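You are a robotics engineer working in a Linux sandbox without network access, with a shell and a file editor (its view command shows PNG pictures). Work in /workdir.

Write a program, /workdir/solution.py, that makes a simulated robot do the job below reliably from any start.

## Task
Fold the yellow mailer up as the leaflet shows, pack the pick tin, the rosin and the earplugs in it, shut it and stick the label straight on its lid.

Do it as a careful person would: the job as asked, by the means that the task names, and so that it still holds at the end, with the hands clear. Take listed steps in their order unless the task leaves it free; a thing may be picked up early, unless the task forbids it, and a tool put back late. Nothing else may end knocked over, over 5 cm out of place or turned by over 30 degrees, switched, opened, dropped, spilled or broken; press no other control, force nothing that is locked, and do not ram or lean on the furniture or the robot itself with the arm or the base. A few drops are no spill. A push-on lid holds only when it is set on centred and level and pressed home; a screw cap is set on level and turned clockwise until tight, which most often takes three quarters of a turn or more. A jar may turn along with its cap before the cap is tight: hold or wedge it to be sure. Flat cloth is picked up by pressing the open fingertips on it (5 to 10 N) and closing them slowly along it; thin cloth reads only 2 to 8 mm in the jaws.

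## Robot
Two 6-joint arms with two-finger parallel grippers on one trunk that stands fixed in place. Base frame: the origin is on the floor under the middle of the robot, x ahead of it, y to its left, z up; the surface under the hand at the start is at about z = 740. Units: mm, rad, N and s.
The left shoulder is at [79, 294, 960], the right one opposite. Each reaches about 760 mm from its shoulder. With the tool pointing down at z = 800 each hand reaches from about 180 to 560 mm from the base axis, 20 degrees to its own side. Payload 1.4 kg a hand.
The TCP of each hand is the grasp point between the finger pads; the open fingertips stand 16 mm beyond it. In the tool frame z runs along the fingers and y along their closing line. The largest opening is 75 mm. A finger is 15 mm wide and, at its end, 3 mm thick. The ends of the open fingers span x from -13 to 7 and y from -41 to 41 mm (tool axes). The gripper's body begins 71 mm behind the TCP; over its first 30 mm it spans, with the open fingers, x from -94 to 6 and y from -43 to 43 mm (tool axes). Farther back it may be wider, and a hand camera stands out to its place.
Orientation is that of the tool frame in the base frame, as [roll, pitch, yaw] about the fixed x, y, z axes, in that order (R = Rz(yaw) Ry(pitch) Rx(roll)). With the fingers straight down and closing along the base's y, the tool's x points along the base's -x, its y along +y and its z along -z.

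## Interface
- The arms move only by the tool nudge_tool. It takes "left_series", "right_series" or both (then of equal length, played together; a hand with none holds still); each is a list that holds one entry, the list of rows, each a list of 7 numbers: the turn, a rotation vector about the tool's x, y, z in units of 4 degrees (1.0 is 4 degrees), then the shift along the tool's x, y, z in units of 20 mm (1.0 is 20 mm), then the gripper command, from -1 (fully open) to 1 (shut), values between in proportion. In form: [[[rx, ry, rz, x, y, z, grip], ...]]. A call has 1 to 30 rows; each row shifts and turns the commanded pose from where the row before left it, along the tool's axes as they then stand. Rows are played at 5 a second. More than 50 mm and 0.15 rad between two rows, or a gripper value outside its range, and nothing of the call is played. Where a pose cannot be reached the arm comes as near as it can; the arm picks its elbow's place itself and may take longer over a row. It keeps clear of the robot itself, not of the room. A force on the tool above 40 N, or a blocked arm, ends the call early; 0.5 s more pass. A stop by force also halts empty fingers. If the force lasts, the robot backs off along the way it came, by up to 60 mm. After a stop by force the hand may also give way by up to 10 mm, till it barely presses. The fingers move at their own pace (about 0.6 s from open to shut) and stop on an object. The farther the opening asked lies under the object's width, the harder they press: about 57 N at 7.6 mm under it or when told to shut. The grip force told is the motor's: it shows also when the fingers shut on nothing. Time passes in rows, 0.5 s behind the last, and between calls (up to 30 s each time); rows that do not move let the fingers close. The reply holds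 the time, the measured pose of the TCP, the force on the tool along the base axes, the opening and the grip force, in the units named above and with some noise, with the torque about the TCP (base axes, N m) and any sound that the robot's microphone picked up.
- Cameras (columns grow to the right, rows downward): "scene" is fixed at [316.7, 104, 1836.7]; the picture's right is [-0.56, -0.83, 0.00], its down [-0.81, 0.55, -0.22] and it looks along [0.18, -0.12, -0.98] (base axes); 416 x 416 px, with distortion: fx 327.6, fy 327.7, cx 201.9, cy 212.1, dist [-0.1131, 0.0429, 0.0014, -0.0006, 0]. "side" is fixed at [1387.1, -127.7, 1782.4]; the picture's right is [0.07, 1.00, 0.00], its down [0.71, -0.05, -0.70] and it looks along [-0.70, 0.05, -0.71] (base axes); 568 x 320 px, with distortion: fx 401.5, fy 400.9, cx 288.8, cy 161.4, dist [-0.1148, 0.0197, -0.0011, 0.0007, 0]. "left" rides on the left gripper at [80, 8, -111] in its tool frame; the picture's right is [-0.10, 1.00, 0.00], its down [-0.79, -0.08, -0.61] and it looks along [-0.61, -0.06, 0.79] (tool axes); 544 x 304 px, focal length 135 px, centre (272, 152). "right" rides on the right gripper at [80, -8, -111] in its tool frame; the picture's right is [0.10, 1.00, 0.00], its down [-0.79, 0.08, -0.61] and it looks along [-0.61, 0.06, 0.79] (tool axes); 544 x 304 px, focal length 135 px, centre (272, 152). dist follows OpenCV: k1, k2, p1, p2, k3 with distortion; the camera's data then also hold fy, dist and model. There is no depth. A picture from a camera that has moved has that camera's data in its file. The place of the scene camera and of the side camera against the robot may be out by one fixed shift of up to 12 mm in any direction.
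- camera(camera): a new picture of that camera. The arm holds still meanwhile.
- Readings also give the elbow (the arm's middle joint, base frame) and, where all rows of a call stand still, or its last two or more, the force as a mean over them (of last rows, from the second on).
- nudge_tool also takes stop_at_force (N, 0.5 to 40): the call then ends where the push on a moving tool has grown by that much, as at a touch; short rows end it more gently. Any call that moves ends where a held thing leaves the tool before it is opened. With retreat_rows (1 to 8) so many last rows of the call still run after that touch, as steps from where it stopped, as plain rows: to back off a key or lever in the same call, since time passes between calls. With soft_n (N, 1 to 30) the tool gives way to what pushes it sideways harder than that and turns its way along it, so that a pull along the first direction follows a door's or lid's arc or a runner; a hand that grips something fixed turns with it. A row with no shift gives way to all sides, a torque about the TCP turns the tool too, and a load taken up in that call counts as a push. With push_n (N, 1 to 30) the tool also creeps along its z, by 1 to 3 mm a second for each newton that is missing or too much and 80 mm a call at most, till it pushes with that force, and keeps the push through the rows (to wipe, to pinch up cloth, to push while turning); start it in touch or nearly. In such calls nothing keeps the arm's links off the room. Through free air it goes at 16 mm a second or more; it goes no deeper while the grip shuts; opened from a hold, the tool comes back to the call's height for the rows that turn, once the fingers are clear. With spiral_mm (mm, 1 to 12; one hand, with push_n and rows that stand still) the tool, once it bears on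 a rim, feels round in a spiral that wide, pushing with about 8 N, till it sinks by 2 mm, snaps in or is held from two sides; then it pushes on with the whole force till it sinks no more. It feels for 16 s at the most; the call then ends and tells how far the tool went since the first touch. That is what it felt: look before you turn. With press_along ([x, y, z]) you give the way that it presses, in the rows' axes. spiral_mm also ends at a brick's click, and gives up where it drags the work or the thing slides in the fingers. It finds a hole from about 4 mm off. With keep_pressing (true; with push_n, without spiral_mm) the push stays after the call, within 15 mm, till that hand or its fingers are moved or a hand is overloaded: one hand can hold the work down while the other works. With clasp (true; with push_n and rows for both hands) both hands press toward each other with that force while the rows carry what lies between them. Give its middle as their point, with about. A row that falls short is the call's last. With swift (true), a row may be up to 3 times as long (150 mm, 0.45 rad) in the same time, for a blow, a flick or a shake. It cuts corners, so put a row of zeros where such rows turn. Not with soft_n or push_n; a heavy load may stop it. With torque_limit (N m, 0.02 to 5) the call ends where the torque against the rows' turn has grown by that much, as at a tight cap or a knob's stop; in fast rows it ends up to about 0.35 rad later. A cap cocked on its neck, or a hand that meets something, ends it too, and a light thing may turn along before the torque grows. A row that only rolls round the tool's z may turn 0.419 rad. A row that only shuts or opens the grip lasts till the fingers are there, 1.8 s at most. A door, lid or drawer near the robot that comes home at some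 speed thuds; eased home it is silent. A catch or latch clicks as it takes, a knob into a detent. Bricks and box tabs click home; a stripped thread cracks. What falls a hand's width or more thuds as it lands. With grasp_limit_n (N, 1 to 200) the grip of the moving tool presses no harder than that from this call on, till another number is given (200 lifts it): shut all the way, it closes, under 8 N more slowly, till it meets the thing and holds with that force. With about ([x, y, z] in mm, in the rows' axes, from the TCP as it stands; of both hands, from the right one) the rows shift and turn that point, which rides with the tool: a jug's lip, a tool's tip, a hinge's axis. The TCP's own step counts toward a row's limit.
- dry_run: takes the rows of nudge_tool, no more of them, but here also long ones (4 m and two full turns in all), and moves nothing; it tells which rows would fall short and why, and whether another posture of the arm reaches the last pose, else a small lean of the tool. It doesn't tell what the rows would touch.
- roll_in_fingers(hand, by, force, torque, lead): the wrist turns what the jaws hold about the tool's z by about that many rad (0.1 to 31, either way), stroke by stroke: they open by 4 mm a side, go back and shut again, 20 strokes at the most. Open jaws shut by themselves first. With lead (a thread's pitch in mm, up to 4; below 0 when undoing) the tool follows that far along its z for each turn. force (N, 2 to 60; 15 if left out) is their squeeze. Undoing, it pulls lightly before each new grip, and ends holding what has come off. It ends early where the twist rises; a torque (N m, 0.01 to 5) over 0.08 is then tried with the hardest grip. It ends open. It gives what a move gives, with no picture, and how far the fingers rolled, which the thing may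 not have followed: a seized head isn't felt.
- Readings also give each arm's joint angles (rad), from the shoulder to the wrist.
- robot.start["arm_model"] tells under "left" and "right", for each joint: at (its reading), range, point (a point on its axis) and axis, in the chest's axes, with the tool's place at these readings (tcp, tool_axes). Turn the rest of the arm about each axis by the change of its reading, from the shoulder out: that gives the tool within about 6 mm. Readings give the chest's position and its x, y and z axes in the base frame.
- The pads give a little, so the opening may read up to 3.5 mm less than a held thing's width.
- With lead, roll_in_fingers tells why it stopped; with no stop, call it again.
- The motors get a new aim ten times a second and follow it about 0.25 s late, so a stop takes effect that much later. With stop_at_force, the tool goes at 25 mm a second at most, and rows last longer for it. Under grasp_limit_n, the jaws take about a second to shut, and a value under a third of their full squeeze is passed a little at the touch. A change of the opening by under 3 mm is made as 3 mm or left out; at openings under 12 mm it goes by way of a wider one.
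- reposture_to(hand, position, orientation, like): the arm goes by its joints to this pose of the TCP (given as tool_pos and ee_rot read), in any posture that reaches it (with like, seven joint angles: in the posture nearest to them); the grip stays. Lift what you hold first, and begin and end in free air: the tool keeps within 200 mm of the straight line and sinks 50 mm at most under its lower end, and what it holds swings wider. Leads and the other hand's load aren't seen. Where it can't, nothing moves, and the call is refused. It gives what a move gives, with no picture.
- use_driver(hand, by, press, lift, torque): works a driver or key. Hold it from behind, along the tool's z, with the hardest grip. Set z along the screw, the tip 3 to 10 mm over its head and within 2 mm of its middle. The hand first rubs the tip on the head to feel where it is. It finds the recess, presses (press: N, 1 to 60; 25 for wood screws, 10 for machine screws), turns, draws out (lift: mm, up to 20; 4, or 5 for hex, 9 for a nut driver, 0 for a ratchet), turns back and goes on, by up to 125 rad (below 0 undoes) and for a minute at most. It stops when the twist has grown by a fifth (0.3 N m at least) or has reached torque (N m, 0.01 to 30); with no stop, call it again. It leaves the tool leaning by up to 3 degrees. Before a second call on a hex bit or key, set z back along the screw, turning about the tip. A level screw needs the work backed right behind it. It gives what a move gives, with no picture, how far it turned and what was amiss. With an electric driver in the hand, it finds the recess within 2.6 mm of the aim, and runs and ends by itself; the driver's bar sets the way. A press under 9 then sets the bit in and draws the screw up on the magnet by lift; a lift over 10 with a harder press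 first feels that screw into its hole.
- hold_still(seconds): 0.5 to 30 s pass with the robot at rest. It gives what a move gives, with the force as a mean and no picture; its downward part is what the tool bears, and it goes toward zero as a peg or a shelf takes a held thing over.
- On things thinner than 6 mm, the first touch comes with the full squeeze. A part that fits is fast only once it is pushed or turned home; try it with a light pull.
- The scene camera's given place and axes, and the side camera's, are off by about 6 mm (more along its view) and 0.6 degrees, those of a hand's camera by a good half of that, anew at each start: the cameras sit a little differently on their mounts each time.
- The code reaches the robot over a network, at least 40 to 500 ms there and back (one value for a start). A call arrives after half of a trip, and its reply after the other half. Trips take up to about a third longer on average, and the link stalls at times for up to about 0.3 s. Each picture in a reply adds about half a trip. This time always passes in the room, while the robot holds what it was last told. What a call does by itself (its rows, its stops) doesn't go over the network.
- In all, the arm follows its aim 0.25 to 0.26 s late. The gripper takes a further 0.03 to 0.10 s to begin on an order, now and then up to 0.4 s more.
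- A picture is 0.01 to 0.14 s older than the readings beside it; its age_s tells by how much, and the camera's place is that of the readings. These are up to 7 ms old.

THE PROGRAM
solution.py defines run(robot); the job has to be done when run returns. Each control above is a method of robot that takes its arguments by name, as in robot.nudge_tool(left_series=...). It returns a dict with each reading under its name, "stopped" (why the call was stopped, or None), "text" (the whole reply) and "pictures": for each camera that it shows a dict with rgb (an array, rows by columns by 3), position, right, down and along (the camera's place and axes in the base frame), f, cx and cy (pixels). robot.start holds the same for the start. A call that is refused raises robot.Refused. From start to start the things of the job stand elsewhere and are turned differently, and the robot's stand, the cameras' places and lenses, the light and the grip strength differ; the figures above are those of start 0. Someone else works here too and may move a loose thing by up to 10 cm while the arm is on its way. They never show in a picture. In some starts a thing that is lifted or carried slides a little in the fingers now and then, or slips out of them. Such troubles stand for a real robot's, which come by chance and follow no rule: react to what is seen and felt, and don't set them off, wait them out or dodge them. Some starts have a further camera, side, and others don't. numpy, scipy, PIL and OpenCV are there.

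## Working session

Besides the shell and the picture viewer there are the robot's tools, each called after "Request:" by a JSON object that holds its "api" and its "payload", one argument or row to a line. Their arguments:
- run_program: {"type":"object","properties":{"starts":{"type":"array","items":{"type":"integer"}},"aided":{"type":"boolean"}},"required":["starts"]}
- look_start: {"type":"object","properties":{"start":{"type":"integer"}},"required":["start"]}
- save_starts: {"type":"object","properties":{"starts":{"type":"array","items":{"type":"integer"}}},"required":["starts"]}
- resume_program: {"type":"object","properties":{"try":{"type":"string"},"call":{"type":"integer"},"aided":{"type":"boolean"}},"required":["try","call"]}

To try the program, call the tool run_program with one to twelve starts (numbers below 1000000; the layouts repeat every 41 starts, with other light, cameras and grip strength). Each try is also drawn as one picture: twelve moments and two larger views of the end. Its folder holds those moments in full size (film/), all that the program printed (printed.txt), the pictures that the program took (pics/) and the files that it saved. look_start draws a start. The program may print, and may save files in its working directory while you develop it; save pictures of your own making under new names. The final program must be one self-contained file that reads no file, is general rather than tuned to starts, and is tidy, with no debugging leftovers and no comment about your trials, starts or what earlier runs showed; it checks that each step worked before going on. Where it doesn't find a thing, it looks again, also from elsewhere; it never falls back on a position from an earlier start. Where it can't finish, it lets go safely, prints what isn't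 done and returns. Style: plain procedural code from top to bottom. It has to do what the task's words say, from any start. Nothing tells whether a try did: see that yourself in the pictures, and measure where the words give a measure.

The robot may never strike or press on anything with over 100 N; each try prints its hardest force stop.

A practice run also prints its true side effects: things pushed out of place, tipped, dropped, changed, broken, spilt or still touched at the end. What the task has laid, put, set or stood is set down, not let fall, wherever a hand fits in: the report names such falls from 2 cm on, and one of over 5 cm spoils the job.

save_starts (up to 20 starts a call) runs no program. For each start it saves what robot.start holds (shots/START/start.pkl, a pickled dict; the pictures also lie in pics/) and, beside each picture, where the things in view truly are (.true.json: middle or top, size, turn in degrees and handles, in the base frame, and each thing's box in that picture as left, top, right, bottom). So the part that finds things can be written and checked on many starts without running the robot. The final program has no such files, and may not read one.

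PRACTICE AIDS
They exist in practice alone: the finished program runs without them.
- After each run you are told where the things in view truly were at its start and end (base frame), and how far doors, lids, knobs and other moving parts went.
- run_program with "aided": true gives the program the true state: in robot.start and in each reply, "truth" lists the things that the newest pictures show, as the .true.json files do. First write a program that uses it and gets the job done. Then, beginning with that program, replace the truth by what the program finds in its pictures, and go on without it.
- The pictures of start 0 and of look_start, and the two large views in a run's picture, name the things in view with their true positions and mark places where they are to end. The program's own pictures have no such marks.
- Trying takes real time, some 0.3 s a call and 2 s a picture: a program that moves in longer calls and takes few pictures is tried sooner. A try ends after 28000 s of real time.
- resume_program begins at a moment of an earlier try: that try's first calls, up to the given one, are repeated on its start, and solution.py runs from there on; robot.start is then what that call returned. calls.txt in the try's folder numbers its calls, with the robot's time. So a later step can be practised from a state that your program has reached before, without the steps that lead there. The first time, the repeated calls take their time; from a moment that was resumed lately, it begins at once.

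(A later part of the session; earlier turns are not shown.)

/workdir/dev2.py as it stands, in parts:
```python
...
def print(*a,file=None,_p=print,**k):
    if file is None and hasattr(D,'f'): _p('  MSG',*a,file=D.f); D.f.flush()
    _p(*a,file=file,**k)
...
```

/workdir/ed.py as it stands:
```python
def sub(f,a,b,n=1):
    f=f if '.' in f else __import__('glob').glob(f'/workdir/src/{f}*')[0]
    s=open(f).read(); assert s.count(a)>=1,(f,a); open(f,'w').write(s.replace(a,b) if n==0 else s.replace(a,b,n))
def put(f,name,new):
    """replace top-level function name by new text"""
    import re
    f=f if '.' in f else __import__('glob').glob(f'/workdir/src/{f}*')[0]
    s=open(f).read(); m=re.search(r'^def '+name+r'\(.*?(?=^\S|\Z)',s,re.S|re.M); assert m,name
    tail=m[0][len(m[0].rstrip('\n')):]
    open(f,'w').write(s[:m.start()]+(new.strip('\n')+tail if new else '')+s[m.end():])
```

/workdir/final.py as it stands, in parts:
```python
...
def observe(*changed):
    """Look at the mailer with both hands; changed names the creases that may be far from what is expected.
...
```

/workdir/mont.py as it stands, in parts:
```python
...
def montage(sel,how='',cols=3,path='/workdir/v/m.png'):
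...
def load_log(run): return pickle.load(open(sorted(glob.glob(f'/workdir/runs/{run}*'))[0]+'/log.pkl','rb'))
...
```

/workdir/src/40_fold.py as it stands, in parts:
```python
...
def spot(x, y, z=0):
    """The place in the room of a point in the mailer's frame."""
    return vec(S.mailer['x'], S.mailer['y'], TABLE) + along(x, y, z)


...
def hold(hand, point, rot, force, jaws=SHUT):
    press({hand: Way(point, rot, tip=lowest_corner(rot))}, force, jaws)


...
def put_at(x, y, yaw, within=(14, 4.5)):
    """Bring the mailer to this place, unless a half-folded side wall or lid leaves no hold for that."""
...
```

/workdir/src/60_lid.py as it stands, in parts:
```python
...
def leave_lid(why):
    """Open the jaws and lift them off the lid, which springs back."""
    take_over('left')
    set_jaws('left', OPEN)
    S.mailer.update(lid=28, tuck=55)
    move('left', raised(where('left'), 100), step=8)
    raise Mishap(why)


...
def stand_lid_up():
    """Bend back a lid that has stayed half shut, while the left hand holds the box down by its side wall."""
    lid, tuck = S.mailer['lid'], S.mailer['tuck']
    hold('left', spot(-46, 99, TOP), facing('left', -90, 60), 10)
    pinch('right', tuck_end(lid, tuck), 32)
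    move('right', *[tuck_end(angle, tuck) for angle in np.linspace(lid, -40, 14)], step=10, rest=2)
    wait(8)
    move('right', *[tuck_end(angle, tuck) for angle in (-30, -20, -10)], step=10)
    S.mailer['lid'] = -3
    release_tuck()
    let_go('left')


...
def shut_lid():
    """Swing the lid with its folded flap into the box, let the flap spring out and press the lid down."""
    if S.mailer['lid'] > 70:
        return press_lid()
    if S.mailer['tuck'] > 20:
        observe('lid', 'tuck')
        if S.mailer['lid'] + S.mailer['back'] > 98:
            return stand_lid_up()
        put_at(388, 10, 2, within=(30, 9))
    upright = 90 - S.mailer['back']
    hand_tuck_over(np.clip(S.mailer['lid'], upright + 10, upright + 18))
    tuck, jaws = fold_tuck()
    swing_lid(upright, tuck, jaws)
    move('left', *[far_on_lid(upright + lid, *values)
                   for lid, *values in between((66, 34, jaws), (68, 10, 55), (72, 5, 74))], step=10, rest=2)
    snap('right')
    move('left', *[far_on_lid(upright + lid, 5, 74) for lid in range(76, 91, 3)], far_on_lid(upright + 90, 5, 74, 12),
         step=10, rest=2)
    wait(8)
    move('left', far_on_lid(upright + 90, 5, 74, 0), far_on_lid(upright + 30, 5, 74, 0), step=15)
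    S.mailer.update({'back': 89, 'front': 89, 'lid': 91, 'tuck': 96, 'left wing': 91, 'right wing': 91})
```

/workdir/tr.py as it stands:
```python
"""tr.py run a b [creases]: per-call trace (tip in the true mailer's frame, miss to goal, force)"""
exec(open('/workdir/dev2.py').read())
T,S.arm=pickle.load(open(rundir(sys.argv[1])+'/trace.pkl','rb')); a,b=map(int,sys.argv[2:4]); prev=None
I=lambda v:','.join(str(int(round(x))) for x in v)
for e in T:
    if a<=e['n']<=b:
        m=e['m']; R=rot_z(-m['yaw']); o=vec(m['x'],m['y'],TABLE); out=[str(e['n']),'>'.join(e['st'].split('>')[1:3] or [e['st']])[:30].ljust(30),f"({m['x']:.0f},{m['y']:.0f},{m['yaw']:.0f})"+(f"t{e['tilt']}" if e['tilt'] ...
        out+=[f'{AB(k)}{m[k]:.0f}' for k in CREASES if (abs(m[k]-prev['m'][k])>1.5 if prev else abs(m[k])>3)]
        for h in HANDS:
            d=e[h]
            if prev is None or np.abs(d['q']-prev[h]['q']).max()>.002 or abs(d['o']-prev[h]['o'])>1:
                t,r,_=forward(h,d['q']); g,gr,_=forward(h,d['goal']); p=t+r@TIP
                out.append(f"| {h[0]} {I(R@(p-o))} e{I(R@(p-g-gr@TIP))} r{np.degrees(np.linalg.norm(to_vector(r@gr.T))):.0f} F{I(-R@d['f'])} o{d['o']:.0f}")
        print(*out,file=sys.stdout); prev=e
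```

Request:
{"api": "resume_program", "payload": {
  "try": "106_start148",
  "call": 770,
  "aided": true
}}

```text
start 148: the program ran to its end; ended at 1843 s after 193 calls; force stops 1, the hardest at 47 N; side effects: none; picture: runs/107_start148/film.png
truly, at the start (base frame, mm): yellow mailer middle [334.0, 12.0, 741.0], turned -72.0 degrees; pick tin middle [254.0, 331.0, 748.0], turned -79.0 degrees; yellow mailer inside top [337.0, 14.0, 743.0], turned -72.0 degrees; rosin middle [505.0, 393.0, 748.0], turned 156.0 degrees; earplugs middle [370.0, 334.0, 748.0], turned -104.0 degrees; label middle [342.0, -406.0, 815.0], turned -87.0 degrees; yellow mailer front wall middle [243.0, -18.0, 741.0], turned to 0.0 degrees (shut 90.0, open 0.0); yellow mailer right front ear middle [284.0, -138.0, 741.0], turned to -0.0 degrees (shut 90.0, open 0.0); yellow mailer right outer wall middle [378.0, -121.0, 741.0], turned to -0.0 degrees (shut 90.0, open 0.0); yellow mailer right wall top middle [391.0, -159.0, 741.0], turned to 0.0 degrees (shut 90.0, open 0.0); yellow mailer left front ear middle [204.0, 102.0, 741.0], turned to -0.0 degrees (shut 90.0, open 0.0); yellow mailer back wall middle [425.0, 43.0, 741.0], turned to -0.0 degrees (shut 90.0, open 0.0); yellow mailer right back ear middle [463.0, -78.0, 741.0], turned to 0.0 degrees (shut 90.0, open 0.0); yellow mailer left inner wall middle [264.0, 222.0, 741.0], turned to 0.0 degrees (shut 90.0, open 0.0); yellow mailer left outer wall middle [289.0, 146.0, 741.0], turned to -0.0 degrees (shut 90.0, open 0.0); yellow mailer right inner wall middle [403.0, -197.0, 741.0], turned to 0.0 degrees (shut 90.0, open 0.0)
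truly, at the end (base frame, mm): yellow mailer middle [479.0, -82.0, 741.0], turned -45.0 degrees; pick tin middle [491.0, -109.0, 751.0], turned 46.0 degrees; yellow mailer inside top [481.0, -79.0, 743.0], turned -45.0 degrees; rosin middle [439.0, -64.0, 751.0], turned -130.0 degrees; earplugs middle [492.0, -101.0, 768.0], turned -124.0 degrees; label middle [342.0, -406.0, 815.0], turned -87.0 degrees; label feeder middle [380.0, -404.0, 777.0], turned -87.0 degrees; yellow mailer tuck flap middle [436.0, -124.0, 896.0], turned to 34.3 degrees (shut 90.0, open 0.0); yellow mailer left lid wing middle [413.0, -18.0, 833.0], turned to 91.6 degrees (shut 90.0, open 0.0); yellow mailer right lid wing middle [542.0, -149.0, 833.0], turned to 89.3 degrees (shut 90.0, open 0.0); yellow mailer left wall top middle [408.0, -11.0, 816.0], turned to 82.3 degrees (shut 90.0, open 0.0); yellow mailer right wall top middle [549.0, -154.0, 816.0], turned to 82.3 degrees (shut 90.0, open 0.0); yellow mailer left outer wall middle [406.0, -8.0, 779.0], turned to 89.7 degrees (shut 90.0, open 0.0); yellow mailer left inner wall middle [411.0, -14.0, 780.0], turned to 97.1 degrees (shut 90.0, open 0.0); yellow mailer right outer wall middle [551.0, -156.0, 779.0], turned to 89.7 degrees (shut 90.0, open 0.0); yellow mailer lid middle [490.0, -71.0, 854.0], turned to 48.9 degrees (shut 90.0, open 0.0)
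truly, parts that move: yellow mailer front wall turns from 90 (shut) to 0 (open) degrees: 0 at the start, 0 to 91 on the way, 90.6 at the end; yellow mailer right front ear turns from 90 (shut) to 0 (open) degrees: -0 at the start, -0 to 89.5 on the way, 89.5 at the end; yellow mailer right outer wall turns from 90 (shut) to 0 (open) degrees: -0 at the start, -0 to 89.7 on the way, 89.7 at the end; yellow mailer right wall top turns from 90 (shut) to 0 (open) degrees: 0 at the start, 0 to 83.8 on the way, 82.3 at the end; yellow mailer left front ear turns from 90 (shut) to 0 (open) degrees: -0 at the start, -0 to 89.5 on the way, 89.5 at the end; yellow mailer back wall turns from 90 (shut) to 0 (open) degrees: -0 at the start, -0 to 91 on the way, 89.5 at the end; yellow mailer right back ear turns from 90 (shut) to 0 (open) degrees: 0 at the start, 0 to 0 on the way, 0 at the end; yellow mailer left inner wall turns from 90 (shut) to 0 (open) degrees: 0 at the start, 0 to 97.1 on the way, 97.1 at the end
moving the mailer: stopped in row 7 (left hand): the force on the tool passed its limit at 47 N (the readings are from after the stop); the commanded pose is now the measured one
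shutting the lid: the fingers missed the card
shutting the lid: the tuck flap has slipped
```

```bash
cd /workdir; cat runs/107_start148/out.txt | cut -c1-200; python tr.py 107_start148 790 900 | cut -c1-150 | grep -v "observe\|lambda"
```

```text
resumed 106_start148 770
== 770 t1499 r202 shutting the lid
   T (491,16,-0.1) front91 back91 lid44 tuck66 LFE90 LBE90 LW92 LO90 LR86 LI94 RFE90 RBE90 RW94 RO90 RR84 RI96  | 0.8 x+8 lid-7 tuck+6 RFE-7 RR+6
   T (489,15,-2.1) front91 back90 tuck66 LFE90 LBE90 LW92 LO90 LR86 LI94 RFE90 RBE90 RW94 RO90 RR84 RI96  | 0.8 x+7 back+7 lid-14 tuck+6 RFE-7 RR+6
== 795 t1560 r299 shutting the lid
   T (489,15,-2.1) front91 back90 tuck66 LFE90 LBE90 LW92 LO90 LR86 LI94 RFE90 RBE90 RW94 RO90 RR84 RI96  | 0.8 x+7 lid-9 tuck-66 RFE-7 RR+6
   T (442,10,9.9) front89 back89 tuck63 LFE90 LBE90 LW87 LO90 LR84 LI95 RFE90 RBE90 RW94 RO90 RR83 RI96  | 0.7 x+7 yaw-2 tuck-63 LW+7 RFE-7 RR+7
   T (432,12,3.9) front89 back89 tuck53 LFE90 LBE90 LW92 LO90 LR83 LI96 RFE90 RBE90 RW93 RO90 RR83 RI96  | 0.8 x+7 lid-7 tuck-53 LR+7 LI-6 RFE-7 RR+7 RI-6
   T (349,-16,9.9) front90 back91 lid30 tuck60 LFE90 LBE90 LW92 LO90 LR83 LI97 RFE90 RBE90 RW93 RO90 RR83 RI96  | 0.5 0.5 0.5 x+8 lid-35 tuck-60 LR+7 LI-7 RFE-7 RR+7 RI-6
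   T (329,-3,9.9) front90 back91 lid30 tuck60 LFE90 LBE90 LW92 LO90 LR82 LI97 RFE90 RBE90 RW93 RO90 RR83 RI97  | 0.4 0.4 0.4 x+6 lid-31 tuck-60 LR+8 LI-7 RFE-7 RR+7 RI-7
  ! 878 attempt:82>shut_lid:154>put_at:190>attempt:82><lambda>:190>shift_mailer:175>drag:154>straddle:149 stopped in row 7 (left hand): the force on the tool passed its limit at 47 N (the readings []
  MSG moving the mailer: stopped in row 7 (left hand): the force on the tool passed its limit at 47 N (the readings are from after the stop); the commanded pose is now the measured one
   T (381,1,-5.1) front91 back91 lid53 tuck26 LFE90 LBE90 LW92 LO90 LR82 LI97 RFE90 RBE90 RW93 RO90 RR82 RI97  | 0.5 0.6 0.6 x+4 lid-55 tuck-26 LR+8 LI-7 RFE-7 RR+8 RI-7
  MSG shutting the lid: the fingers missed the card
   T (381,1,-5.1) front91 back91 lid53 tuck26 LFE90 LBE90 LW92 LO90 LR82 LI97 RFE90 RBE90 RW93 RO90 RR82 RI97  | 0.7 x+8 y-3 front-8 tuck-26 LR+8 LI-7 RFE-7 RR+8 RI-7
== 914 t1742 r525 shutting the lid
  MSG shutting the lid: the tuck flap has slipped
FAILED GiveUp('the mailer is not to be seen as it should be') then:3>achieve:78>achieve:94>observe:62>observe:38
end call 963 t 1843 real 657 cpu 64
790 shut_lid:153>stand_lid_up:91   (489,15,-2) front91 back90 lid6 tuck66 LFE90 LBE90 LW92 LO90 LR86 LI94 RFE90 RBE90 RW94 RO90 RR84 RI96 | l -35,92,1
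801 shut_lid:154>put_at:190        (529,-8,-14) LW90 | l -43,117,106 e-1,3,-2 r1 F-1,1,-1 o40 | r -53,-212,157 e-4,-1,-3 r1 F0,-1,0 o74
802 shut_lid:154>put_at:190        (532,-8,-16) back88 | l -29,107,51 e19,-3,22 r5 F2,0,-5 o40
803 shut_lid:154>put_at:190        (555,-0,-2)t2z4 front88 lid2 LW86 | l -25,101,52 e18,-10,23 r5 F0,1,-6 o9 | r -122,-204,157 e-5,0,-3 r1 F0,0,-1 o74
804 shut_lid:154>put_at:190        (458,8,4)t2z4 | l -29,98,52 e22,-8,22 r6 F-3,0,-4 o9
805 shut_lid:154>put_at:190        (457,8,4)t2z4 | l -28,98,51 e22,-8,21 r6 F-2,-1,-10 o9
806 shut_lid:154>put_at:190        (457,8,4)t2z4 | l -29,99,51 e22,-7,21 r6 F-1,-2,-14 o9
807 shut_lid:154>put_at:190        (457,8,4)t2z4
808 shut_lid:154>put_at:190        (447,7,9) | l -17,102,40 e14,-7,10 r4 F-1,-2,-9 o40
809 shut_lid:154>put_at:190        (442,10,10) tuck63 | l -25,105,109 e-1,-1,0 r1 F0,0,1 o40 | r -54,-204,156 e-5,1,-4 r1 F0,0,-1 o74
810 shut_lid:154>put_at:191        (442,10,10) | l -17,221,158 e-1,0,-2 r0 F2,1,0 o75
811 shut_lid:154>put_at:191        (442,10,10) | r -91,-201,162 e-1,1,2 r0 F-2,1,0 o74
815 shut_lid:154>put_at:190        (442,10,9)t1 lid-11 tuck58 | l 22,97,106 e-1,-2,-2 r1 F1,-2,0 o40 | r -88,-202,161 e-1,1,1 r0 F-2,0,-1 o74
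816 shut_lid:154>put_at:190        (468,16,-3) lid22 tuck53 LW91 | l -17,91,38 e7,-3,9 r2 F2,0,-4 o40
817 shut_lid:154>put_at:190        (490,14,9)t1z2 front87 lid21 LW82 | l -17,100,38 e8,-2,10 r3 F0,0,-5 o9
818 shut_lid:154>put_at:190        (433,15,3) | l -18,97,38 e11,0,9 r3 F-3,1,-1 o9 | r -59,-216,161 e-2,2,1 r1 F-2,-1,0 o74
819 shut_lid:154>put_at:190        (433,15,3) | l -19,96,38 e10,-1,8 r2 F-2,-2,-6 o9
820 shut_lid:154>put_at:190        (433,14,3) | l -19,97,38 e10,-1,8 r2 F0,-3,-5 o9
821 shut_lid:154>put_at:190        (433,14,3) | l -20,97,38 e9,-1,8 r2 F0,-3,-10 o9
822 shut_lid:154>put_at:190        (434,12,3) LW92 | l -20,100,37 e10,0,8 r3 F0,-3,-8 o39
823 shut_lid:154>put_at:190        (432,12,4) front89 lid4 | l -25,100,110 e1,-1,1 r1 F-1,1,1 o40
824 shut_lid:154>put_at:191        (432,12,4) | l -30,216,158 e-1,0,-2 r1 F1,-1,1 o75 | r -61,-212,161 e-2,2,1 r0 F-2,0,0 o74
825 shut_lid:154>put_at:191        (432,12,4) | l -30,216,159 e0,0,-1 r0 F2,0,0 o75
829 shut_lid:154>put_at:190        (435,12,4) back91 lid41 tuck60 | l 33,94,119 e12,-6,10 r3 F0,-1,-3 o40 | r -65,-211,160 e-3,2,0 r1 F-1,0,0 o74
830 shut_lid:154>put_at:190        (434,12,6) lid51 | l 67,82,74 e42,-17,45 r12 F-1,-2,-10 o40
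831 shut_lid:154>put_at:190        (426,1,2) lid49 | l 71,101,73 e44,-10,45 r12 F1,-2,-11 o2
832 shut_lid:154>put_at:190        (374,-9,1) | l 71,102,74 e44,-17,44 r12 F-4,-1,-6 o2
833 shut_lid:154>put_at:190        (374,-9,1) | l 69,102,72 e42,-17,43 r12 F-2,-2,-11 o2 | r 8,-195,161 e-3,2,1 r0 F-1,-1,-1 o74
834 shut_lid:154>put_at:190        (374,-9,1) | l 69,103,71 e42,-16,41 r12 F0,-3,-15 o2
835 shut_lid:154>put_at:190        (374,-9,1)
836 shut_lid:154>put_at:190        (371,-19,1) | l 71,115,67 e40,-14,38 r11 F0,-4,-14 o40
837 shut_lid:154>put_at:190        (349,-16,10) lid30 | l 72,115,109 e0,-1,0 r1 F0,-1,1 o40
838 shut_lid:154>put_at:191        (349,-16,10) | l 81,231,157 e1,0,-3 r0 F2,0,1 o75 | r 3,-191,161 e-3,2,1 r1 F-2,0,0 o74
839 shut_lid:154>put_at:191        (349,-16,10)
843 shut_lid:154>put_at:191        (349,-16,10) | l 25,266,190 e0,1,0 r0 F0,1,0 o75
844 shut_lid:154>put_at:191        (349,-16,10) | l 26,266,190 e1,0,0 r0 F-1,0,1 o75 | r -57,-207,191 e0,1,1 r0 F1,0,2 o74
848 shut_lid:154>put_at:191        (349,-16,10) | l 107,271,197 e0,0,-3 r1 F2,0,2 o75 | r -57,-206,191 e1,1,1 r0 F0,-1,1 o74
849 shut_lid:154>put_at:191        (349,-16,10) | r 19,-240,200 e1,1,0 r0 F3,0,1 o74
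853 shut_lid:154>put_at:190        (343,-17,13) lid42 | l 38,92,111 e3,-4,2 r1 F-1,0,-3 o40 | r 12,-242,200 e1,0,0 r0 F2,0,1 o74
854 shut_lid:154>put_at:190        (337,-20,16) lid49 | l 75,72,69 e29,-22,40 r10 F0,-2,-16 o40
855 shut_lid:154>put_at:190        (330,-24,10) | l 77,91,68 e33,-12,39 r10 F1,-4,-16 o0
856 shut_lid:154>put_at:190        (333,-10,6) lid44 | l 94,87,53 e15,-27,23 r7 F2,2,-8 o0 | r 51,-246,201 e2,0,1 r0 F2,0,1 o74
857 shut_lid:154>put_at:190        (333,-10,6) | l 94,87,52 e16,-26,22 r7 F5,3,-15 o0 | r 51,-246,200 e2,0,0 r0 F1,0,2 o74
858 shut_lid:154>put_at:190        (333,-10,6) | l 94,87,52 e16,-26,22 r7 F3,2,-16 o0
859 shut_lid:154>put_at:190        (333,-10,6)
860 shut_lid:154>put_at:190        (337,-10,7) | l 94,88,52 e17,-23,22 r7 F2,3,-14 o40
861 shut_lid:154>put_at:190        (329,-3,10) lid30 | l 91,100,109 e1,1,0 r0 F0,1,1 o40
862 shut_lid:154>put_at:191        (329,-3,10) | l 98,214,157 e0,-1,-3 r0 F2,-1,0 o75 | r 38,-258,201 e2,-1,1 r0 F2,0,1 o74
863 shut_lid:154>put_at:191        (329,-3,10) | l 98,214,157 e0,0,-3 r0 F2,-1,1 o75 | r 23,-208,159 e-1,1,-1 r0 F-2,0,0 o74
867 shut_lid:154>put_at:191        (329,-3,10) | l 44,251,191 e1,1,1 r0 F0,0,1 o75
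868 shut_lid:154>put_at:191        (329,-3,10) | r -39,-222,190 e1,1,0 r0 F0,0,1 o74
872 shut_lid:154>put_at:191        (329,-3,10) | l 125,257,197 e-1,1,-3 r1 F2,-1,1 o75 | r -39,-222,190 e1,1,0 r0 F0,-1,1 o74
873 shut_lid:154>put_at:191        (329,-3,10) | l 125,257,197 e-1,2,-3 r1 F2,-1,0 o75 | r 35,-256,201 e-1,1,1 r0 F2,0,1 o74
877 shut_lid:154>put_at:190        (378,6,-5) lid79 | l -55,84,102 e1,-3,0 r1 F1,1,-2 o40 | r 52,-251,201 e0,1,1 r0 F1,0,1 o74
878 shut_lid:154>put_at:190        (379,6,-5) lid89 tuck16 | l -56,85,85 e2,-3,71 r2 F2,0,-6 o40 | r 52,-252,202 e0,1,2 r0 F0,0,0 o74
879 shut_lid:154>put_at:190        (379,6,-5) tuck18 | l -56,84,85 e0,-1,0 r0 F2,-1,-4 o40 | r 52,-252,200 e0,1,0 r0 F2,1,1 o74
880 shut_lid:154>put_at:190        (381,1,-5) tuck20 | l -58,90,86 e0,1,1 r0 F2,-1,-4 o54
881 shut_lid:154>put_at:190        (381,1,-5) lid63 tuck26 | l -72,86,134 e1,0,-3 r1 F1,-1,1 o54
882 shut_lid:154>put_at:190        (381,1,-5) lid53 | l -88,81,183 e-1,0,-3 r1 F0,0,2 o54 | r 50,-247,200 e0,0,0 r1 F1,-1,1 o74
883 shut_lid:154>put_at:190        (381,1,-5)
884 shut_lid:154>put_at:191        (381,1,-5) | l -58,208,154 e-4,1,-6 r1 F-1,0,-1 o75
885 shut_lid:154>put_at:191        (381,1,-5) | l -59,208,153 e-5,1,-7 r1 F2,0,0 o75
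886 shut_lid:154>put_at:191        (381,1,-5) | r -19,-222,160 e-2,-1,0 r0 F-2,0,0 o74
887 shut_lid:154>put_at:191        (381,1,-5)
891 shut_lid:154>put_at:191        (381,1,-5) | l -117,226,191 e0,0,1 r0 F0,1,2 o75 | r -18,-222,160 e-2,-1,0 r0 F-2,0,0 o74
892 shut_lid:154>put_at:191        (381,1,-5) | r -73,-252,192 e1,0,2 r0 F0,1,1 o74
896 shut_lid:154>put_at:191        (381,1,-5) | l -38,253,198 e0,-1,-2 r1 F3,0,2 o75 | r -72,-251,192 e1,0,2 r0 F1,-1,1 o74
897 shut_lid:154>put_at:191        (381,1,-5) | l -37,253,198 e1,-1,-2 r0 F2,0,-1 o75 | r 9,-263,200 e1,2,0 r0 F4,0,1 o74
```

View /workdir/runs/107_start148/film.png

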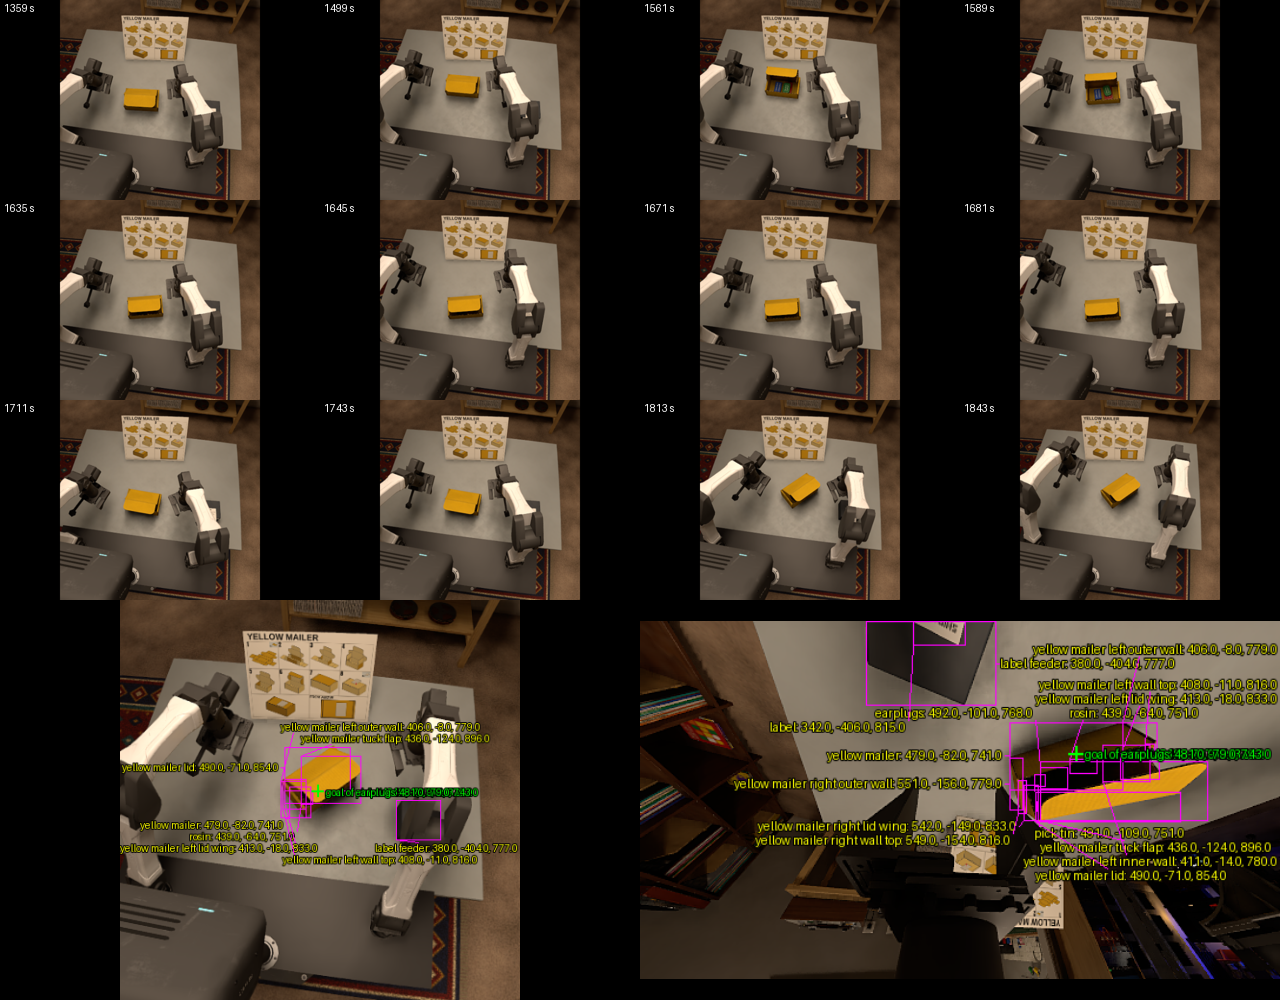

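```bash
cd /workdir; grep -n "^def track" -B45 -A45 src/20_vision.py | sed -n 1,150p; cat w156.py | head -30
```

```text
369-        if name.endswith('outer'):
370-            states = [bent(state, name.replace('outer', 'inner'), angle)
371-                      for state in states[:17:2] for angle in range(0, 181, 20)]
372-        if name == 'lid' and 'tuck' in names:
373-            states = [bent(state, 'tuck', angle) for state in states for angle in range(10, 111, 20)]
374-        costs = sum(misfits(view, [mailer] + states) for view in views)
375-        if name.endswith('wing'):   # its silhouette is much the same from 55 to 95 degrees
376-            costs -= [22 * sum(lines_seen(view, state) for view in views) for state in [mailer] + states]
377-        mailer = states[costs[1:].argmin()] if costs[1:].min() < costs[0] - 20 else mailer
378-    return mailer
379-
380-
381-def refine(views, mailer, creases):
382-    """Fit the mailer's place and these creases to the edges in the views; each camera may be a little askew."""
383-    def changed(values):
384-        return {**mailer, **{name: mailer[name] + value for name, value in zip(names, values)}}
385-
386-    def poses(values):
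387-        askew = values[len(names):].reshape(-1, 3)
388-        return [(view.place, from_vector(vector) @ view.axes) for view, vector in zip(views, askew)]
389-
390-    def residual(values):
391-        return np.concatenate([
392-            ((project(view, placed(changed(values), numbers, points), pose) - pixels) * normals).sum(axis=1)
393-            for view, pose, (numbers, points, pixels, normals) in zip(views, poses(values), matches)])
394-
395-    names = ['x', 'y', 'yaw', *creases]
396-    spread = vec(8, 8, 3, *[4] * len(creases), *[0.001] * 3 * len(views))
397-    values = np.zeros(len(spread))
398-    for reach in (8, 4, 2.5):
399-        matches = [match_outline(view, changed(values), reach, pose) for view, pose in zip(views, poses(values))]
400-        values, _ = least_squares(residual, values, spread, max(1, reach / 3), rounds=2)
401-    return changed(values)
402-
403-
404-def agreement(views, mailer):
405-    """The share of the mailer's silhouette that is seen where it should be."""
406-    seen = expected = 0
407-    for view in views:
408-        _, _, pixels, normals, backed = outline_in(view, mailer)
409-        inside, outside = (sample(view.votes, pixels + side * 3 * normals) for side in (-1, 1))
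410-        seen, expected = seen + np.sum(~backed & (inside > 0) & (outside <= 0)), expected + np.sum(~backed)
411-    return seen / (expected + 20)
412-
413-
414:def track(views, mailer, changed):
415-    """The mailer as the views show it. changed names the creases that may be far from what is expected."""
416-    mailer = refine(views, search_place(views, mailer), ())
417-    for _ in range(3):
418-        before, mailer = mailer, search_creases(views, mailer, changed)
419-        if mailer is before:
420-            break
421-        mailer = refine(views, search_place(views, mailer), ())
422-    loose = [name for name in (*changed, 'front', 'back') if abs(mailer[name]) > 10]
423-    if mailer['back'] > 30:
424-        loose.append('lid')
425-    return refine(views, mailer, list(dict.fromkeys(loose)))
import sys; sys.argv=['x']
exec(open('/workdir/mont.py').read())
import json
L=load_log('101_start144'); es=[e for e in L if e['tag']=='left wing' and e['cam'] in HANDS][:2]
def view_of(run,n,cam):
    e=es[cam=='right']; S.reading=e['reading']; S.arm=e['arm']
    j=json.load(open(f"runs/{run}/pics/{n}_{cam}.json")); j['rgb']=cv2.imread(f"runs/{run}/pics/{n}_{cam}.png")[...,::-1]
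    v=develop(cam,dict(e['pic'],rgb=j['rgb']))
    v.place=vec(*j['position']); v.axes=Rotation.from_matrix(np.array([j['right'],j['down'],j['along']]).T).as_matrix(); return v
ims=[]
base=dict(es[0]['mailer'])
for n,ch in ((593,{'left wing':0,'right wing':0}),(618,{'left wing':0,'right wing':0}),(641,{'left wing':0,'right wing':0}),(682,{'left wing':90,'right wing':90}),(709,{'left wing':90,'right wing':90,'lid':9,'tuck':116}),(733,{'left wing':90,'right wing':90,'lid':28,'tuck':60})):
    row=[]
    for k,cam in ((n-1,'left'),(n,'right')):
        if not os.path.exists(f'runs/102_start156/pics/{k}_{cam}.png'): row.append(np.zeros((300,400,3),'u1')); continue
        v=view_of('102_start156',k,cam); m={**base,'lid':0,'tuck':0,**ch}
        m=refine([v],search_place([v],m),()); p=fit_camera(v,m)
        if p: v.place,v.axes=p
        S.mailer=m
        # top views at the height of the tin's top, and earplugs' top
        X,Y=np.meshgrid(np.arange(75,-75,-.5),np.arange(100,-100,-.5),indexing='ij')
        P_=spot(0,0,19)+np.dstack([X,Y])@(along(1,0),along(0,1))
        px=project(v,P_); im=np.dstack([sample(c,px) for c in np.moveaxis(v.rgb,2,0)]); im=(255*(np.nan_to_num(im)/255)**.6).astype('u1').copy()
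        for x in (57.5,-57.5,-37.5): cv2.line(im,(0,int((75-x)*2)),(400,int((75-x)*2)),(0,255,255),1)
        cv2.putText(im,f'{k} {bool(p)}',(3,15),0,.5,(255,255,255)); row.append(im)
    ims.append(np.vstack(row))
cv2.imwrite('v/m.png',np.vstack([np.hstack(ims[:3]),np.hstack(ims[3:])])[...,::-1])
```

```bash
cd /workdir; cat mont.py | head -40; sed -n 335,368p src/20_vision.py
```

```text
"""mont.py run sel [t|m|v]: montage; sel = slice of the log or call numbers; overlay: truth, model before, vision"""
exec(open('/workdir/dev2.py').read())
def montage(sel,how='',cols=3,path='/workdir/v/m.png'):
    Ts=[]
    for e in sel:
        S.reading=e['reading']; S.arm=e['arm']; v=develop(e['cam'],e['pic']); im=(255*(e['pic']['rgb']/255)**.75).astype('u1').copy(); M=np.float32([[1,0,0],[0,1,0]])
        if e['cam'] in('side','scene'):
            m=e['mailer'] or dict(x=380,y=0); u=project(v,vec(m['x']+20,m['y'],800)); k=2.2*400/v.focus[0]*np.linalg.norm(v.place-(380,0,800))/1200
            M=np.float32([[k,0,272-k*u[0]],[0,k,152-k*u[1]]]); im=cv2.warpAffine(im,M,(544,304),flags=cv2.INTER_CUBIC)
        if how and e['mailer']:
            m=e['fit'] if how=='v' else true_mailer(e['truth'],e['off'],e['mailer']) if how=='t' else e['mailer']
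            for u in outline_in(v,m)[2]@M[:,:2].T+M[:,2]:
                if 0<=u[0]<543 and 0<=u[1]<303: im[int(round(u[1])),int(round(u[0]))]=(0,0,255)
        cv2.putText(im,f"{e['n']} {e['cam']} {e['tag']}",(3,15),0,.5,(0,255,255)); Ts.append(im)
    n=cols if len(Ts)>4 or len(Ts)==3 else min(2,len(Ts))
    while len(Ts)%n: Ts.append(Ts[0]*0)
    cv2.imwrite(path,np.vstack([np.hstack(Ts[i:i+n]) for i in range(0,len(Ts),n)])[...,::-1])
def load_log(run): return pickle.load(open(sorted(glob.glob(f'/workdir/runs/{run}*'))[0]+'/log.pkl','rb'))
if sys.argv[0].endswith('mont.py'):
    L=load_log(sys.argv[1]); a=sys.argv[2]
    montage(eval('L['+a+']') if ':' in a else [e for e in L if str(e['n']) in a.split(',')],(sys.argv+[''])[3])
    rows, columns = rows[::stride], columns[::stride]
    rays = np.column_stack([(np.column_stack([columns, rows]) - view.centre) / view.focus, np.ones(len(rows))])
    yellow, shade, counts = view.yellow[rows, columns], np.log(view.bright[rows, columns]), []
    for state in states:
        hits = card_hits(state, view.place, view.place + rays @ view.axes.T)
        panels = np.where(np.isfinite(hits.min(axis=0)), hits.argmin(axis=0), -1)
        counts.append(np.sum((panels >= 0) != yellow, dtype=float))
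        for panel in np.unique(panels[yellow & (panels >= 0)]):
            own = shade[yellow & (panels == panel)]
            counts[-1] += (np.abs(own - np.median(own)) / 0.3).clip(0, 1).sum()
    return stride * np.array(counts)


def lines_seen(view, mailer):
    """How many of the edge points that lie in front of more card show there as a line or a change of shade."""
    _, _, pixels, normals, backed = outline_in(view, mailer)
    lines = pixels[backed, None] + normals[backed, None] * np.arange(-3, 4)[:, None]
    on_card = (sample(view.yellow, lines[:, ::6]) > 0.5).all(axis=1)
    contrast = np.ptp(np.log(sample(view.bright, lines[on_card]) + 10), axis=1)
    return np.interp(contrast, (0.08, 0.3), (0, 1)).sum()


def bent(mailer, name, angle):
    """The mailer with a crease at this angle. An inner wall shares a sharp bend with its rim."""
    if name.endswith('inner'):
        rim = 0.69 * max(0, angle - 50)
        return {**mailer, name: angle - rim, name.replace('inner', 'rim'): rim}
    return {**mailer, name: angle}


def search_creases(views, mailer, names):
    """The mailer with these creases at the angles that fit the views best."""
    for name in names:
        states = [bent(mailer, name, angle) for angle in range(*SWINGS.get(name.split()[-1], (0, 111)), 6)]
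```

```bash
cd /workdir; python - <<'E'
import sys; sys.argv=['x']
exec(open('/workdir/mont.py').read())
L=load_log('107_start148'); print([(e['n'],e['cam'],e['tag']) for e in L[:12]])
montage([e for e in L if e['cam'] in HANDS and 790<e['n']<801][:4],'t')
E
```

```text
[(773, 'left', 'lid,tuck'), (774, 'right', 'lid,tuck'), (775, 'scene', 'lid,tuck'), (793, 'left', 'lid'), (794, 'right', 'lid'), (795, 'scene', 'lid'), (798, 'left', 'lid,tuck'), (799, 'right', 'lid,tuck'), (800, 'scene', 'lid,tuck'), (812, 'left', ''), (813, 'right', ''), (814, 'scene', '')]
```

View /workdir/v/m.png

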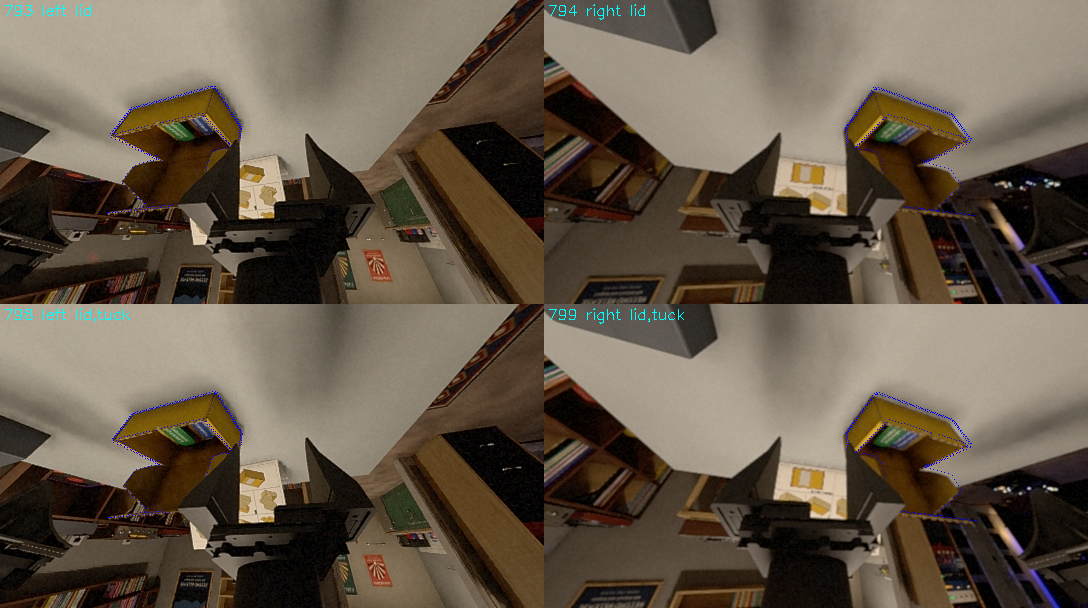

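```bash
cd /workdir; cat > e.py <<'E'
exec(open('ed.py').read())
sub('60',"""    if S.mailer['tuck'] > 20:
        observe('lid', 'tuck')
        if S.mailer['lid'] + S.mailer['back'] > 98:
            return stand_lid_up()
        put_at(388, 10, 2, within=(30, 9))
""","""    if S.mailer['tuck'] > 20 and S.mailer['lid'] + S.mailer['back'] > 100:
        return stand_lid_up()
""")
sub('60',"""    lid, tuck = S.mailer['lid'], S.mailer['tuck']
    hold('left', spot(-46""","""    observe('lid', 'tuck')
    lid, tuck = S.mailer['lid'], S.mailer['tuck']
    hold('left', spot(-46""")
sub('60',"S.mailer.update(lid=28, tuck=55)","S.mailer.update(lid=28, tuck=62)")
E
python e.py; grep -n "S.mailer\['lid'\] = -3" src/60_lid.py
```

```text
90:    S.mailer['lid'] = -3
```

Request:
{"api": "resume_program", "payload": {
  "try": "105_start148",
  "call": 694,
  "aided": true
}}

```text
start 148: the program ran to its end; ended at 1610 s after 143 calls; force stops 0; side effects: none; picture: runs/108_start148/film.png
truly, at the start (base frame, mm): yellow mailer middle [334.0, 12.0, 741.0], turned -72.0 degrees; pick tin middle [254.0, 331.0, 748.0], turned -79.0 degrees; yellow mailer inside top [337.0, 14.0, 743.0], turned -72.0 degrees; rosin middle [505.0, 393.0, 748.0], turned 156.0 degrees; earplugs middle [370.0, 334.0, 748.0], turned -104.0 degrees; label middle [342.0, -406.0, 815.0], turned -87.0 degrees; yellow mailer front wall middle [243.0, -18.0, 741.0], turned to 0.0 degrees (shut 90.0, open 0.0); yellow mailer right front ear middle [284.0, -138.0, 741.0], turned to -0.0 degrees (shut 90.0, open 0.0); yellow mailer right outer wall middle [378.0, -121.0, 741.0], turned to -0.0 degrees (shut 90.0, open 0.0); yellow mailer right wall top middle [391.0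, -159.0, 741.0], turned to 0.0 degrees (shut 90.0, open 0.0); yellow mailer left front ear middle [204.0, 102.0, 741.0], turned to -0.0 degrees (shut 90.0, open 0.0); yellow mailer back wall middle [425.0, 43.0, 741.0], turned to -0.0 degrees (shut 90.0, open 0.0); yellow mailer right back ear middle [463.0, -78.0, 741.0], turned to 0.0 degrees (shut 90.0, open 0.0); yellow mailer left inner wall middle [264.0, 222.0, 741.0], turned to 0.0 degrees (shut 90.0, open 0.0); yellow mailer left outer wall middle [289.0, 146.0, 741.0], turned to -0.0 degrees (shut 90.0, open 0.0); yellow mailer right inner wall middle [403.0, -197.0, 741.0], turned to 0.0 degrees (shut 90.0, open 0.0)
truly, at the end (base frame, mm): yellow mailer middle [512.0, 31.0, 741.0], turned -84.0 degrees; pick tin middle [510.0, 1.0, 751.0], turned 4.0 degrees; yellow mailer inside top [516.0, 31.0, 743.0], turned -84.0 degrees; rosin middle [509.0, 68.0, 751.0], turned -176.0 degrees; earplugs middle [507.0, 8.0, 768.0], turned -177.0 degrees; label middle [342.0, -406.0, 815.0], turned -87.0 degrees; yellow mailer left lid wing middle [530.0, 124.0, 870.0], turned to 92.0 degrees (shut 90.0, open 0.0); yellow mailer left wall top middle [503.0, 131.0, 816.0], turned to 85.7 degrees (shut 90.0, open 0.0); yellow mailer right wall top middle [522.0, -69.0, 816.0], turned to 83.5 degrees (shut 90.0, open 0.0); yellow mailer right lid wing middle [547.0, -56.0, 870.0], turned to 94.2 degrees (shut 90.0, open 0.0); yellow mailer left outer wall middle [502.0, 134.0, 779.0], turned to 89.6 degrees (shut 90.0, open 0.0); yellow mailer right outer wall middle [522.0, -72.0, 779.0], turned to 89.7 degrees (shut 90.0, open 0.0); yellow mailer right inner wall middle [522.0, -65.0, 780.0], turned to 95.9 degrees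 (shut 90.0, open 0.0); yellow mailer left inner wall middle [503.0, 127.0, 780.0], turned to 93.8 degrees (shut 90.0, open 0.0); yellow mailer tuck flap middle [529.0, 32.0, 940.0], turned to 67.0 degrees (shut 90.0, open 0.0); yellow mailer front wall middle [453.0, 25.0, 778.0], turned to 89.6 degrees (shut 90.0, open 0.0)
truly, parts that move: yellow mailer front wall turns from 90 (shut) to 0 (open) degrees: 0 at the start, 0 to 89.6 on the way, 89.6 at the end; yellow mailer right front ear turns from 90 (shut) to 0 (open) degrees: -0 at the start, -0 to -0 on the way, -0 at the end; yellow mailer right outer wall turns from 90 (shut) to 0 (open) degrees: -0 at the start, -0 to 89.7 on the way, 89.7 at the end; yellow mailer right wall top turns from 90 (shut) to 0 (open) degrees: 0 at the start, 0 to 83.8 on the way, 83.5 at the end; yellow mailer left front ear turns from 90 (shut) to 0 (open) degrees: -0 at the start, -0 to -0 on the way, -0 at the end; yellow mailer back wall turns from 90 (shut) to 0 (open) degrees: -0 at the start, -0 to 91 on the way, 90 at the end; yellow mailer right back ear turns from 90 (shut) to 0 (open) degrees: 0 at the start, 0 to 0 on the way, 0 at the end; yellow mailer left inner wall turns from 90 (shut) to 0 (open) degrees: 0 at the start, 0 to 93.8 on the way, 93.8 at the end
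shutting the lid: the box slides away
shutting the lid: the box slides away
shutting the lid: the box slides away
```

```bash
cd /workdir; cat runs/108_start148/out.txt | cut -c1-200; python tr.py 108_start148 720 760 | cut -c1-150 | grep -v "observe\|lambda"
```

```text
resumed 105_start148 694
== 694 t1358 r0 shutting the lid
   T (395,10,1.9) front90 back91 lid39 tuck66 LFE90 LBE90 LW92 LO90 LR86 LI94 RFE90 RBE90 RW94 RO90 RR84 RI96  | 0.8 x+5 RFE-7 RR+6
   T (392,9,-0.1) front90 back89 tuck66 LFE90 LBE90 LW92 LO90 LR86 LI94 RFE90 RBE90 RW94 RO90 RR84 RI96  | 0.7 x+6 RFE-7 RR+6
== 721 t1422 r94 shutting the lid
  MSG shutting the lid: the box slides away
   T (437,11,3.9) front90 back90 tuck66 LFE90 LBE90 LW92 LO90 LR86 LI94 RFE90 RBE90 RW94 RO90 RR84 RI96  | 0.8 x+7 RFE-7 RR+6
== 759 t1483 r187 shutting the lid
  MSG shutting the lid: the box slides away
   T (471,13,5.9) front90 back90 tuck66 LFE90 LBE90 LW92 LO90 LR86 LI94 RFE90 RBE90 RW94 RO90 RR84 RI96  | 0.9 x+7 RFE-7 RR+6
== 795 t1543 r278 shutting the lid
  MSG shutting the lid: the box slides away
   T (506,18,3.9) front90 back90 tuck67 LFE90 LBE90 LW92 LO90 LR86 LI94 RFE90 RBE90 RW94 RO90 RR84 RI96  | 0.9 x+8 RFE-7 RR+6
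FAILED GiveUp('shutting the lid') then:3>achieve:78>achieve:96
end call 837 t 1610 real 380 cpu 25
722 shut_lid:154>hand_tuck_over:98 (392,9,-0) front90 back89 lid5 tuck66 LFE90 LBE90 LW92 LO90 LR86 LI94 RFE90 RBE90 RW94 RO90 RR84 RI96 | l 9,214,162
723 shut_lid:154>hand_tuck_over:98 (392,9,-0) | r 4,-100,204 e0,1,-2 r0 F1,0,-2 o32
724 shut_lid:154>hand_tuck_over:98 (392,9,-0) | r 4,-101,205 e0,0,-1 r0 F-1,0,1 o32
725 shut_lid:154>hand_tuck_over:98 (393,9,1) RW100 | r 9,-65,203 e-1,0,-1 r0 F1,1,-1 o32
726 shut_lid:154>hand_tuck_over:98 (393,9,1) tuck70 RW94 | r 9,-64,204 e-1,1,0 r0 F2,2,-2 o2
727 shut_lid:154>hand_tuck_over:99 (393,9,1) lid7 tuck73 | r 4,-64,198 e-2,1,-2 r1 F0,0,-6 o2
728 shut_lid:154>hand_tuck_over:99 (393,9,1) tuck79 | r 3,-64,194 e0,0,-1 r1 F0,0,-5 o2
729 shut_lid:154>hand_tuck_over:99 (393,9,1) tuck82 | l 12,214,163 e2,0,3 r1 F0,-1,1 o75 | r 1,-64,191 e1,1,0 r1 F1,1,-5 o2
730 shut_lid:154>hand_tuck_over:99 (393,9,1) lid11 tuck85 | r -3,-64,187 e-1,1,1 r1 F0,1,-4 o2
731 shut_lid:154>hand_tuck_over:99 (396,8,2)t1z2 lid15 | r -11,-61,184 e-3,1,2 r1 F1,1,-4 o2
732 shut_lid:154>hand_tuck_over:99 (398,7,3)t2z3 lid20 | r -18,-61,180 e-6,1,3 r1 F1,0,-4 o2
733 shut_lid:154>hand_tuck_over:99 (398,7,3)t2z4 | l 15,216,163 e2,0,3 r1 F0,-1,1 o75 | r -18,-61,179 e-5,0,2 r1 F1,0,-3 o2
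734 shut_lid:154>hand_tuck_over:99 (398,7,3)t2z4 | r -18,-61,179 e-5,0,2 r1 F1,0,-4 o2
736 shut_lid:154>hand_tuck_over:10 (398,7,3)t2z4 | l 25,4,216 e0,2,-1 r0 F2,-2,1 o75 | r -17,-61,179 e-5,0,2 r1 F2,1,-3 o2
737 shut_lid:154>hand_tuck_over:10 (398,7,3)t2z4 | l 29,3,192 e-1,1,-1 r0 F0,0,-1 o75 | r -17,-60,179 e-5,1,2 r2 F1,1,-5 o2
738 shut_lid:154>hand_tuck_over:10 (398,7,3)t2z4 | l 24,1,187 e1,-1,2 r1 F-1,1,-4 o55 | r -17,-60,179 e-4,1,2 r2 F1,1,-3 o2
740 shut_lid:154>hand_tuck_over:10 (406,8,6) | l 15,4,181 e1,3,-3 r1 F0,0,-3 o55 | r -20,-61,181 e-2,0,1 r1 F2,0,-1 o18
741 shut_lid:154>hand_tuck_over:10 (406,8,6) | l 15,4,181 e1,3,-3 r1 F0,0,-3 o55 | r -54,-117,172 e-2,1,-1 r0 F-1,0,1 o18
742 shut_lid:154>hand_tuck_over:10 (406,8,6) | l 15,3,181 e1,3,-4 r1 F0,1,-2 o55 | r -28,-213,160 e-1,1,0 r0 F0,1,2 o75
743 shut_lid:155>fold_tuck:115     (406,8,6) tuck90 | l 16,5,179 e1,4,-4 r1 F-1,-1,-3 o55
744 shut_lid:155>fold_tuck:115     (406,8,6) lid26 tuck103 | l 13,6,166 e-3,6,-12 r2 F0,0,-4 o55
745 shut_lid:155>fold_tuck:115     (408,8,6) lid28 tuck109 | l 10,7,161 e-3,6,-13 r2 F2,0,-4 o50
747 shut_lid:155>fold_tuck:115     (419,8,5) | l 7,9,158 e-3,6,-13 r2 F1,1,-4 o47
749 shut_lid:155>fold_tuck:115     (437,11,4) | l 5,7,158 e1,6,-11 r2 F4,-1,-2 o47
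751 shut_lid:155>fold_tuck:122     (437,11,4) lid27 tuck100 | l 8,8,158 e3,1,0 r0 F2,0,-2 o75
752 shut_lid:155>fold_tuck:122     (437,11,4) lid5 tuck66 | l 9,9,257 e1,1,-1 r0 F1,0,2 o75 | r -51,-214,160 e0,1,0 r0 F0,0,2 o75
753 withdraw:73                    (437,11,4)
754 withdraw:73                    (437,11,4)
760 shut_lid:154>hand_tuck_over:98 (437,11,4) | l 8,216,157 e1,1,-3 r1 F-1,1,-1 o75 | r -2,-112,210 e-1,1,-2 r0 F0,0,0 o32
```

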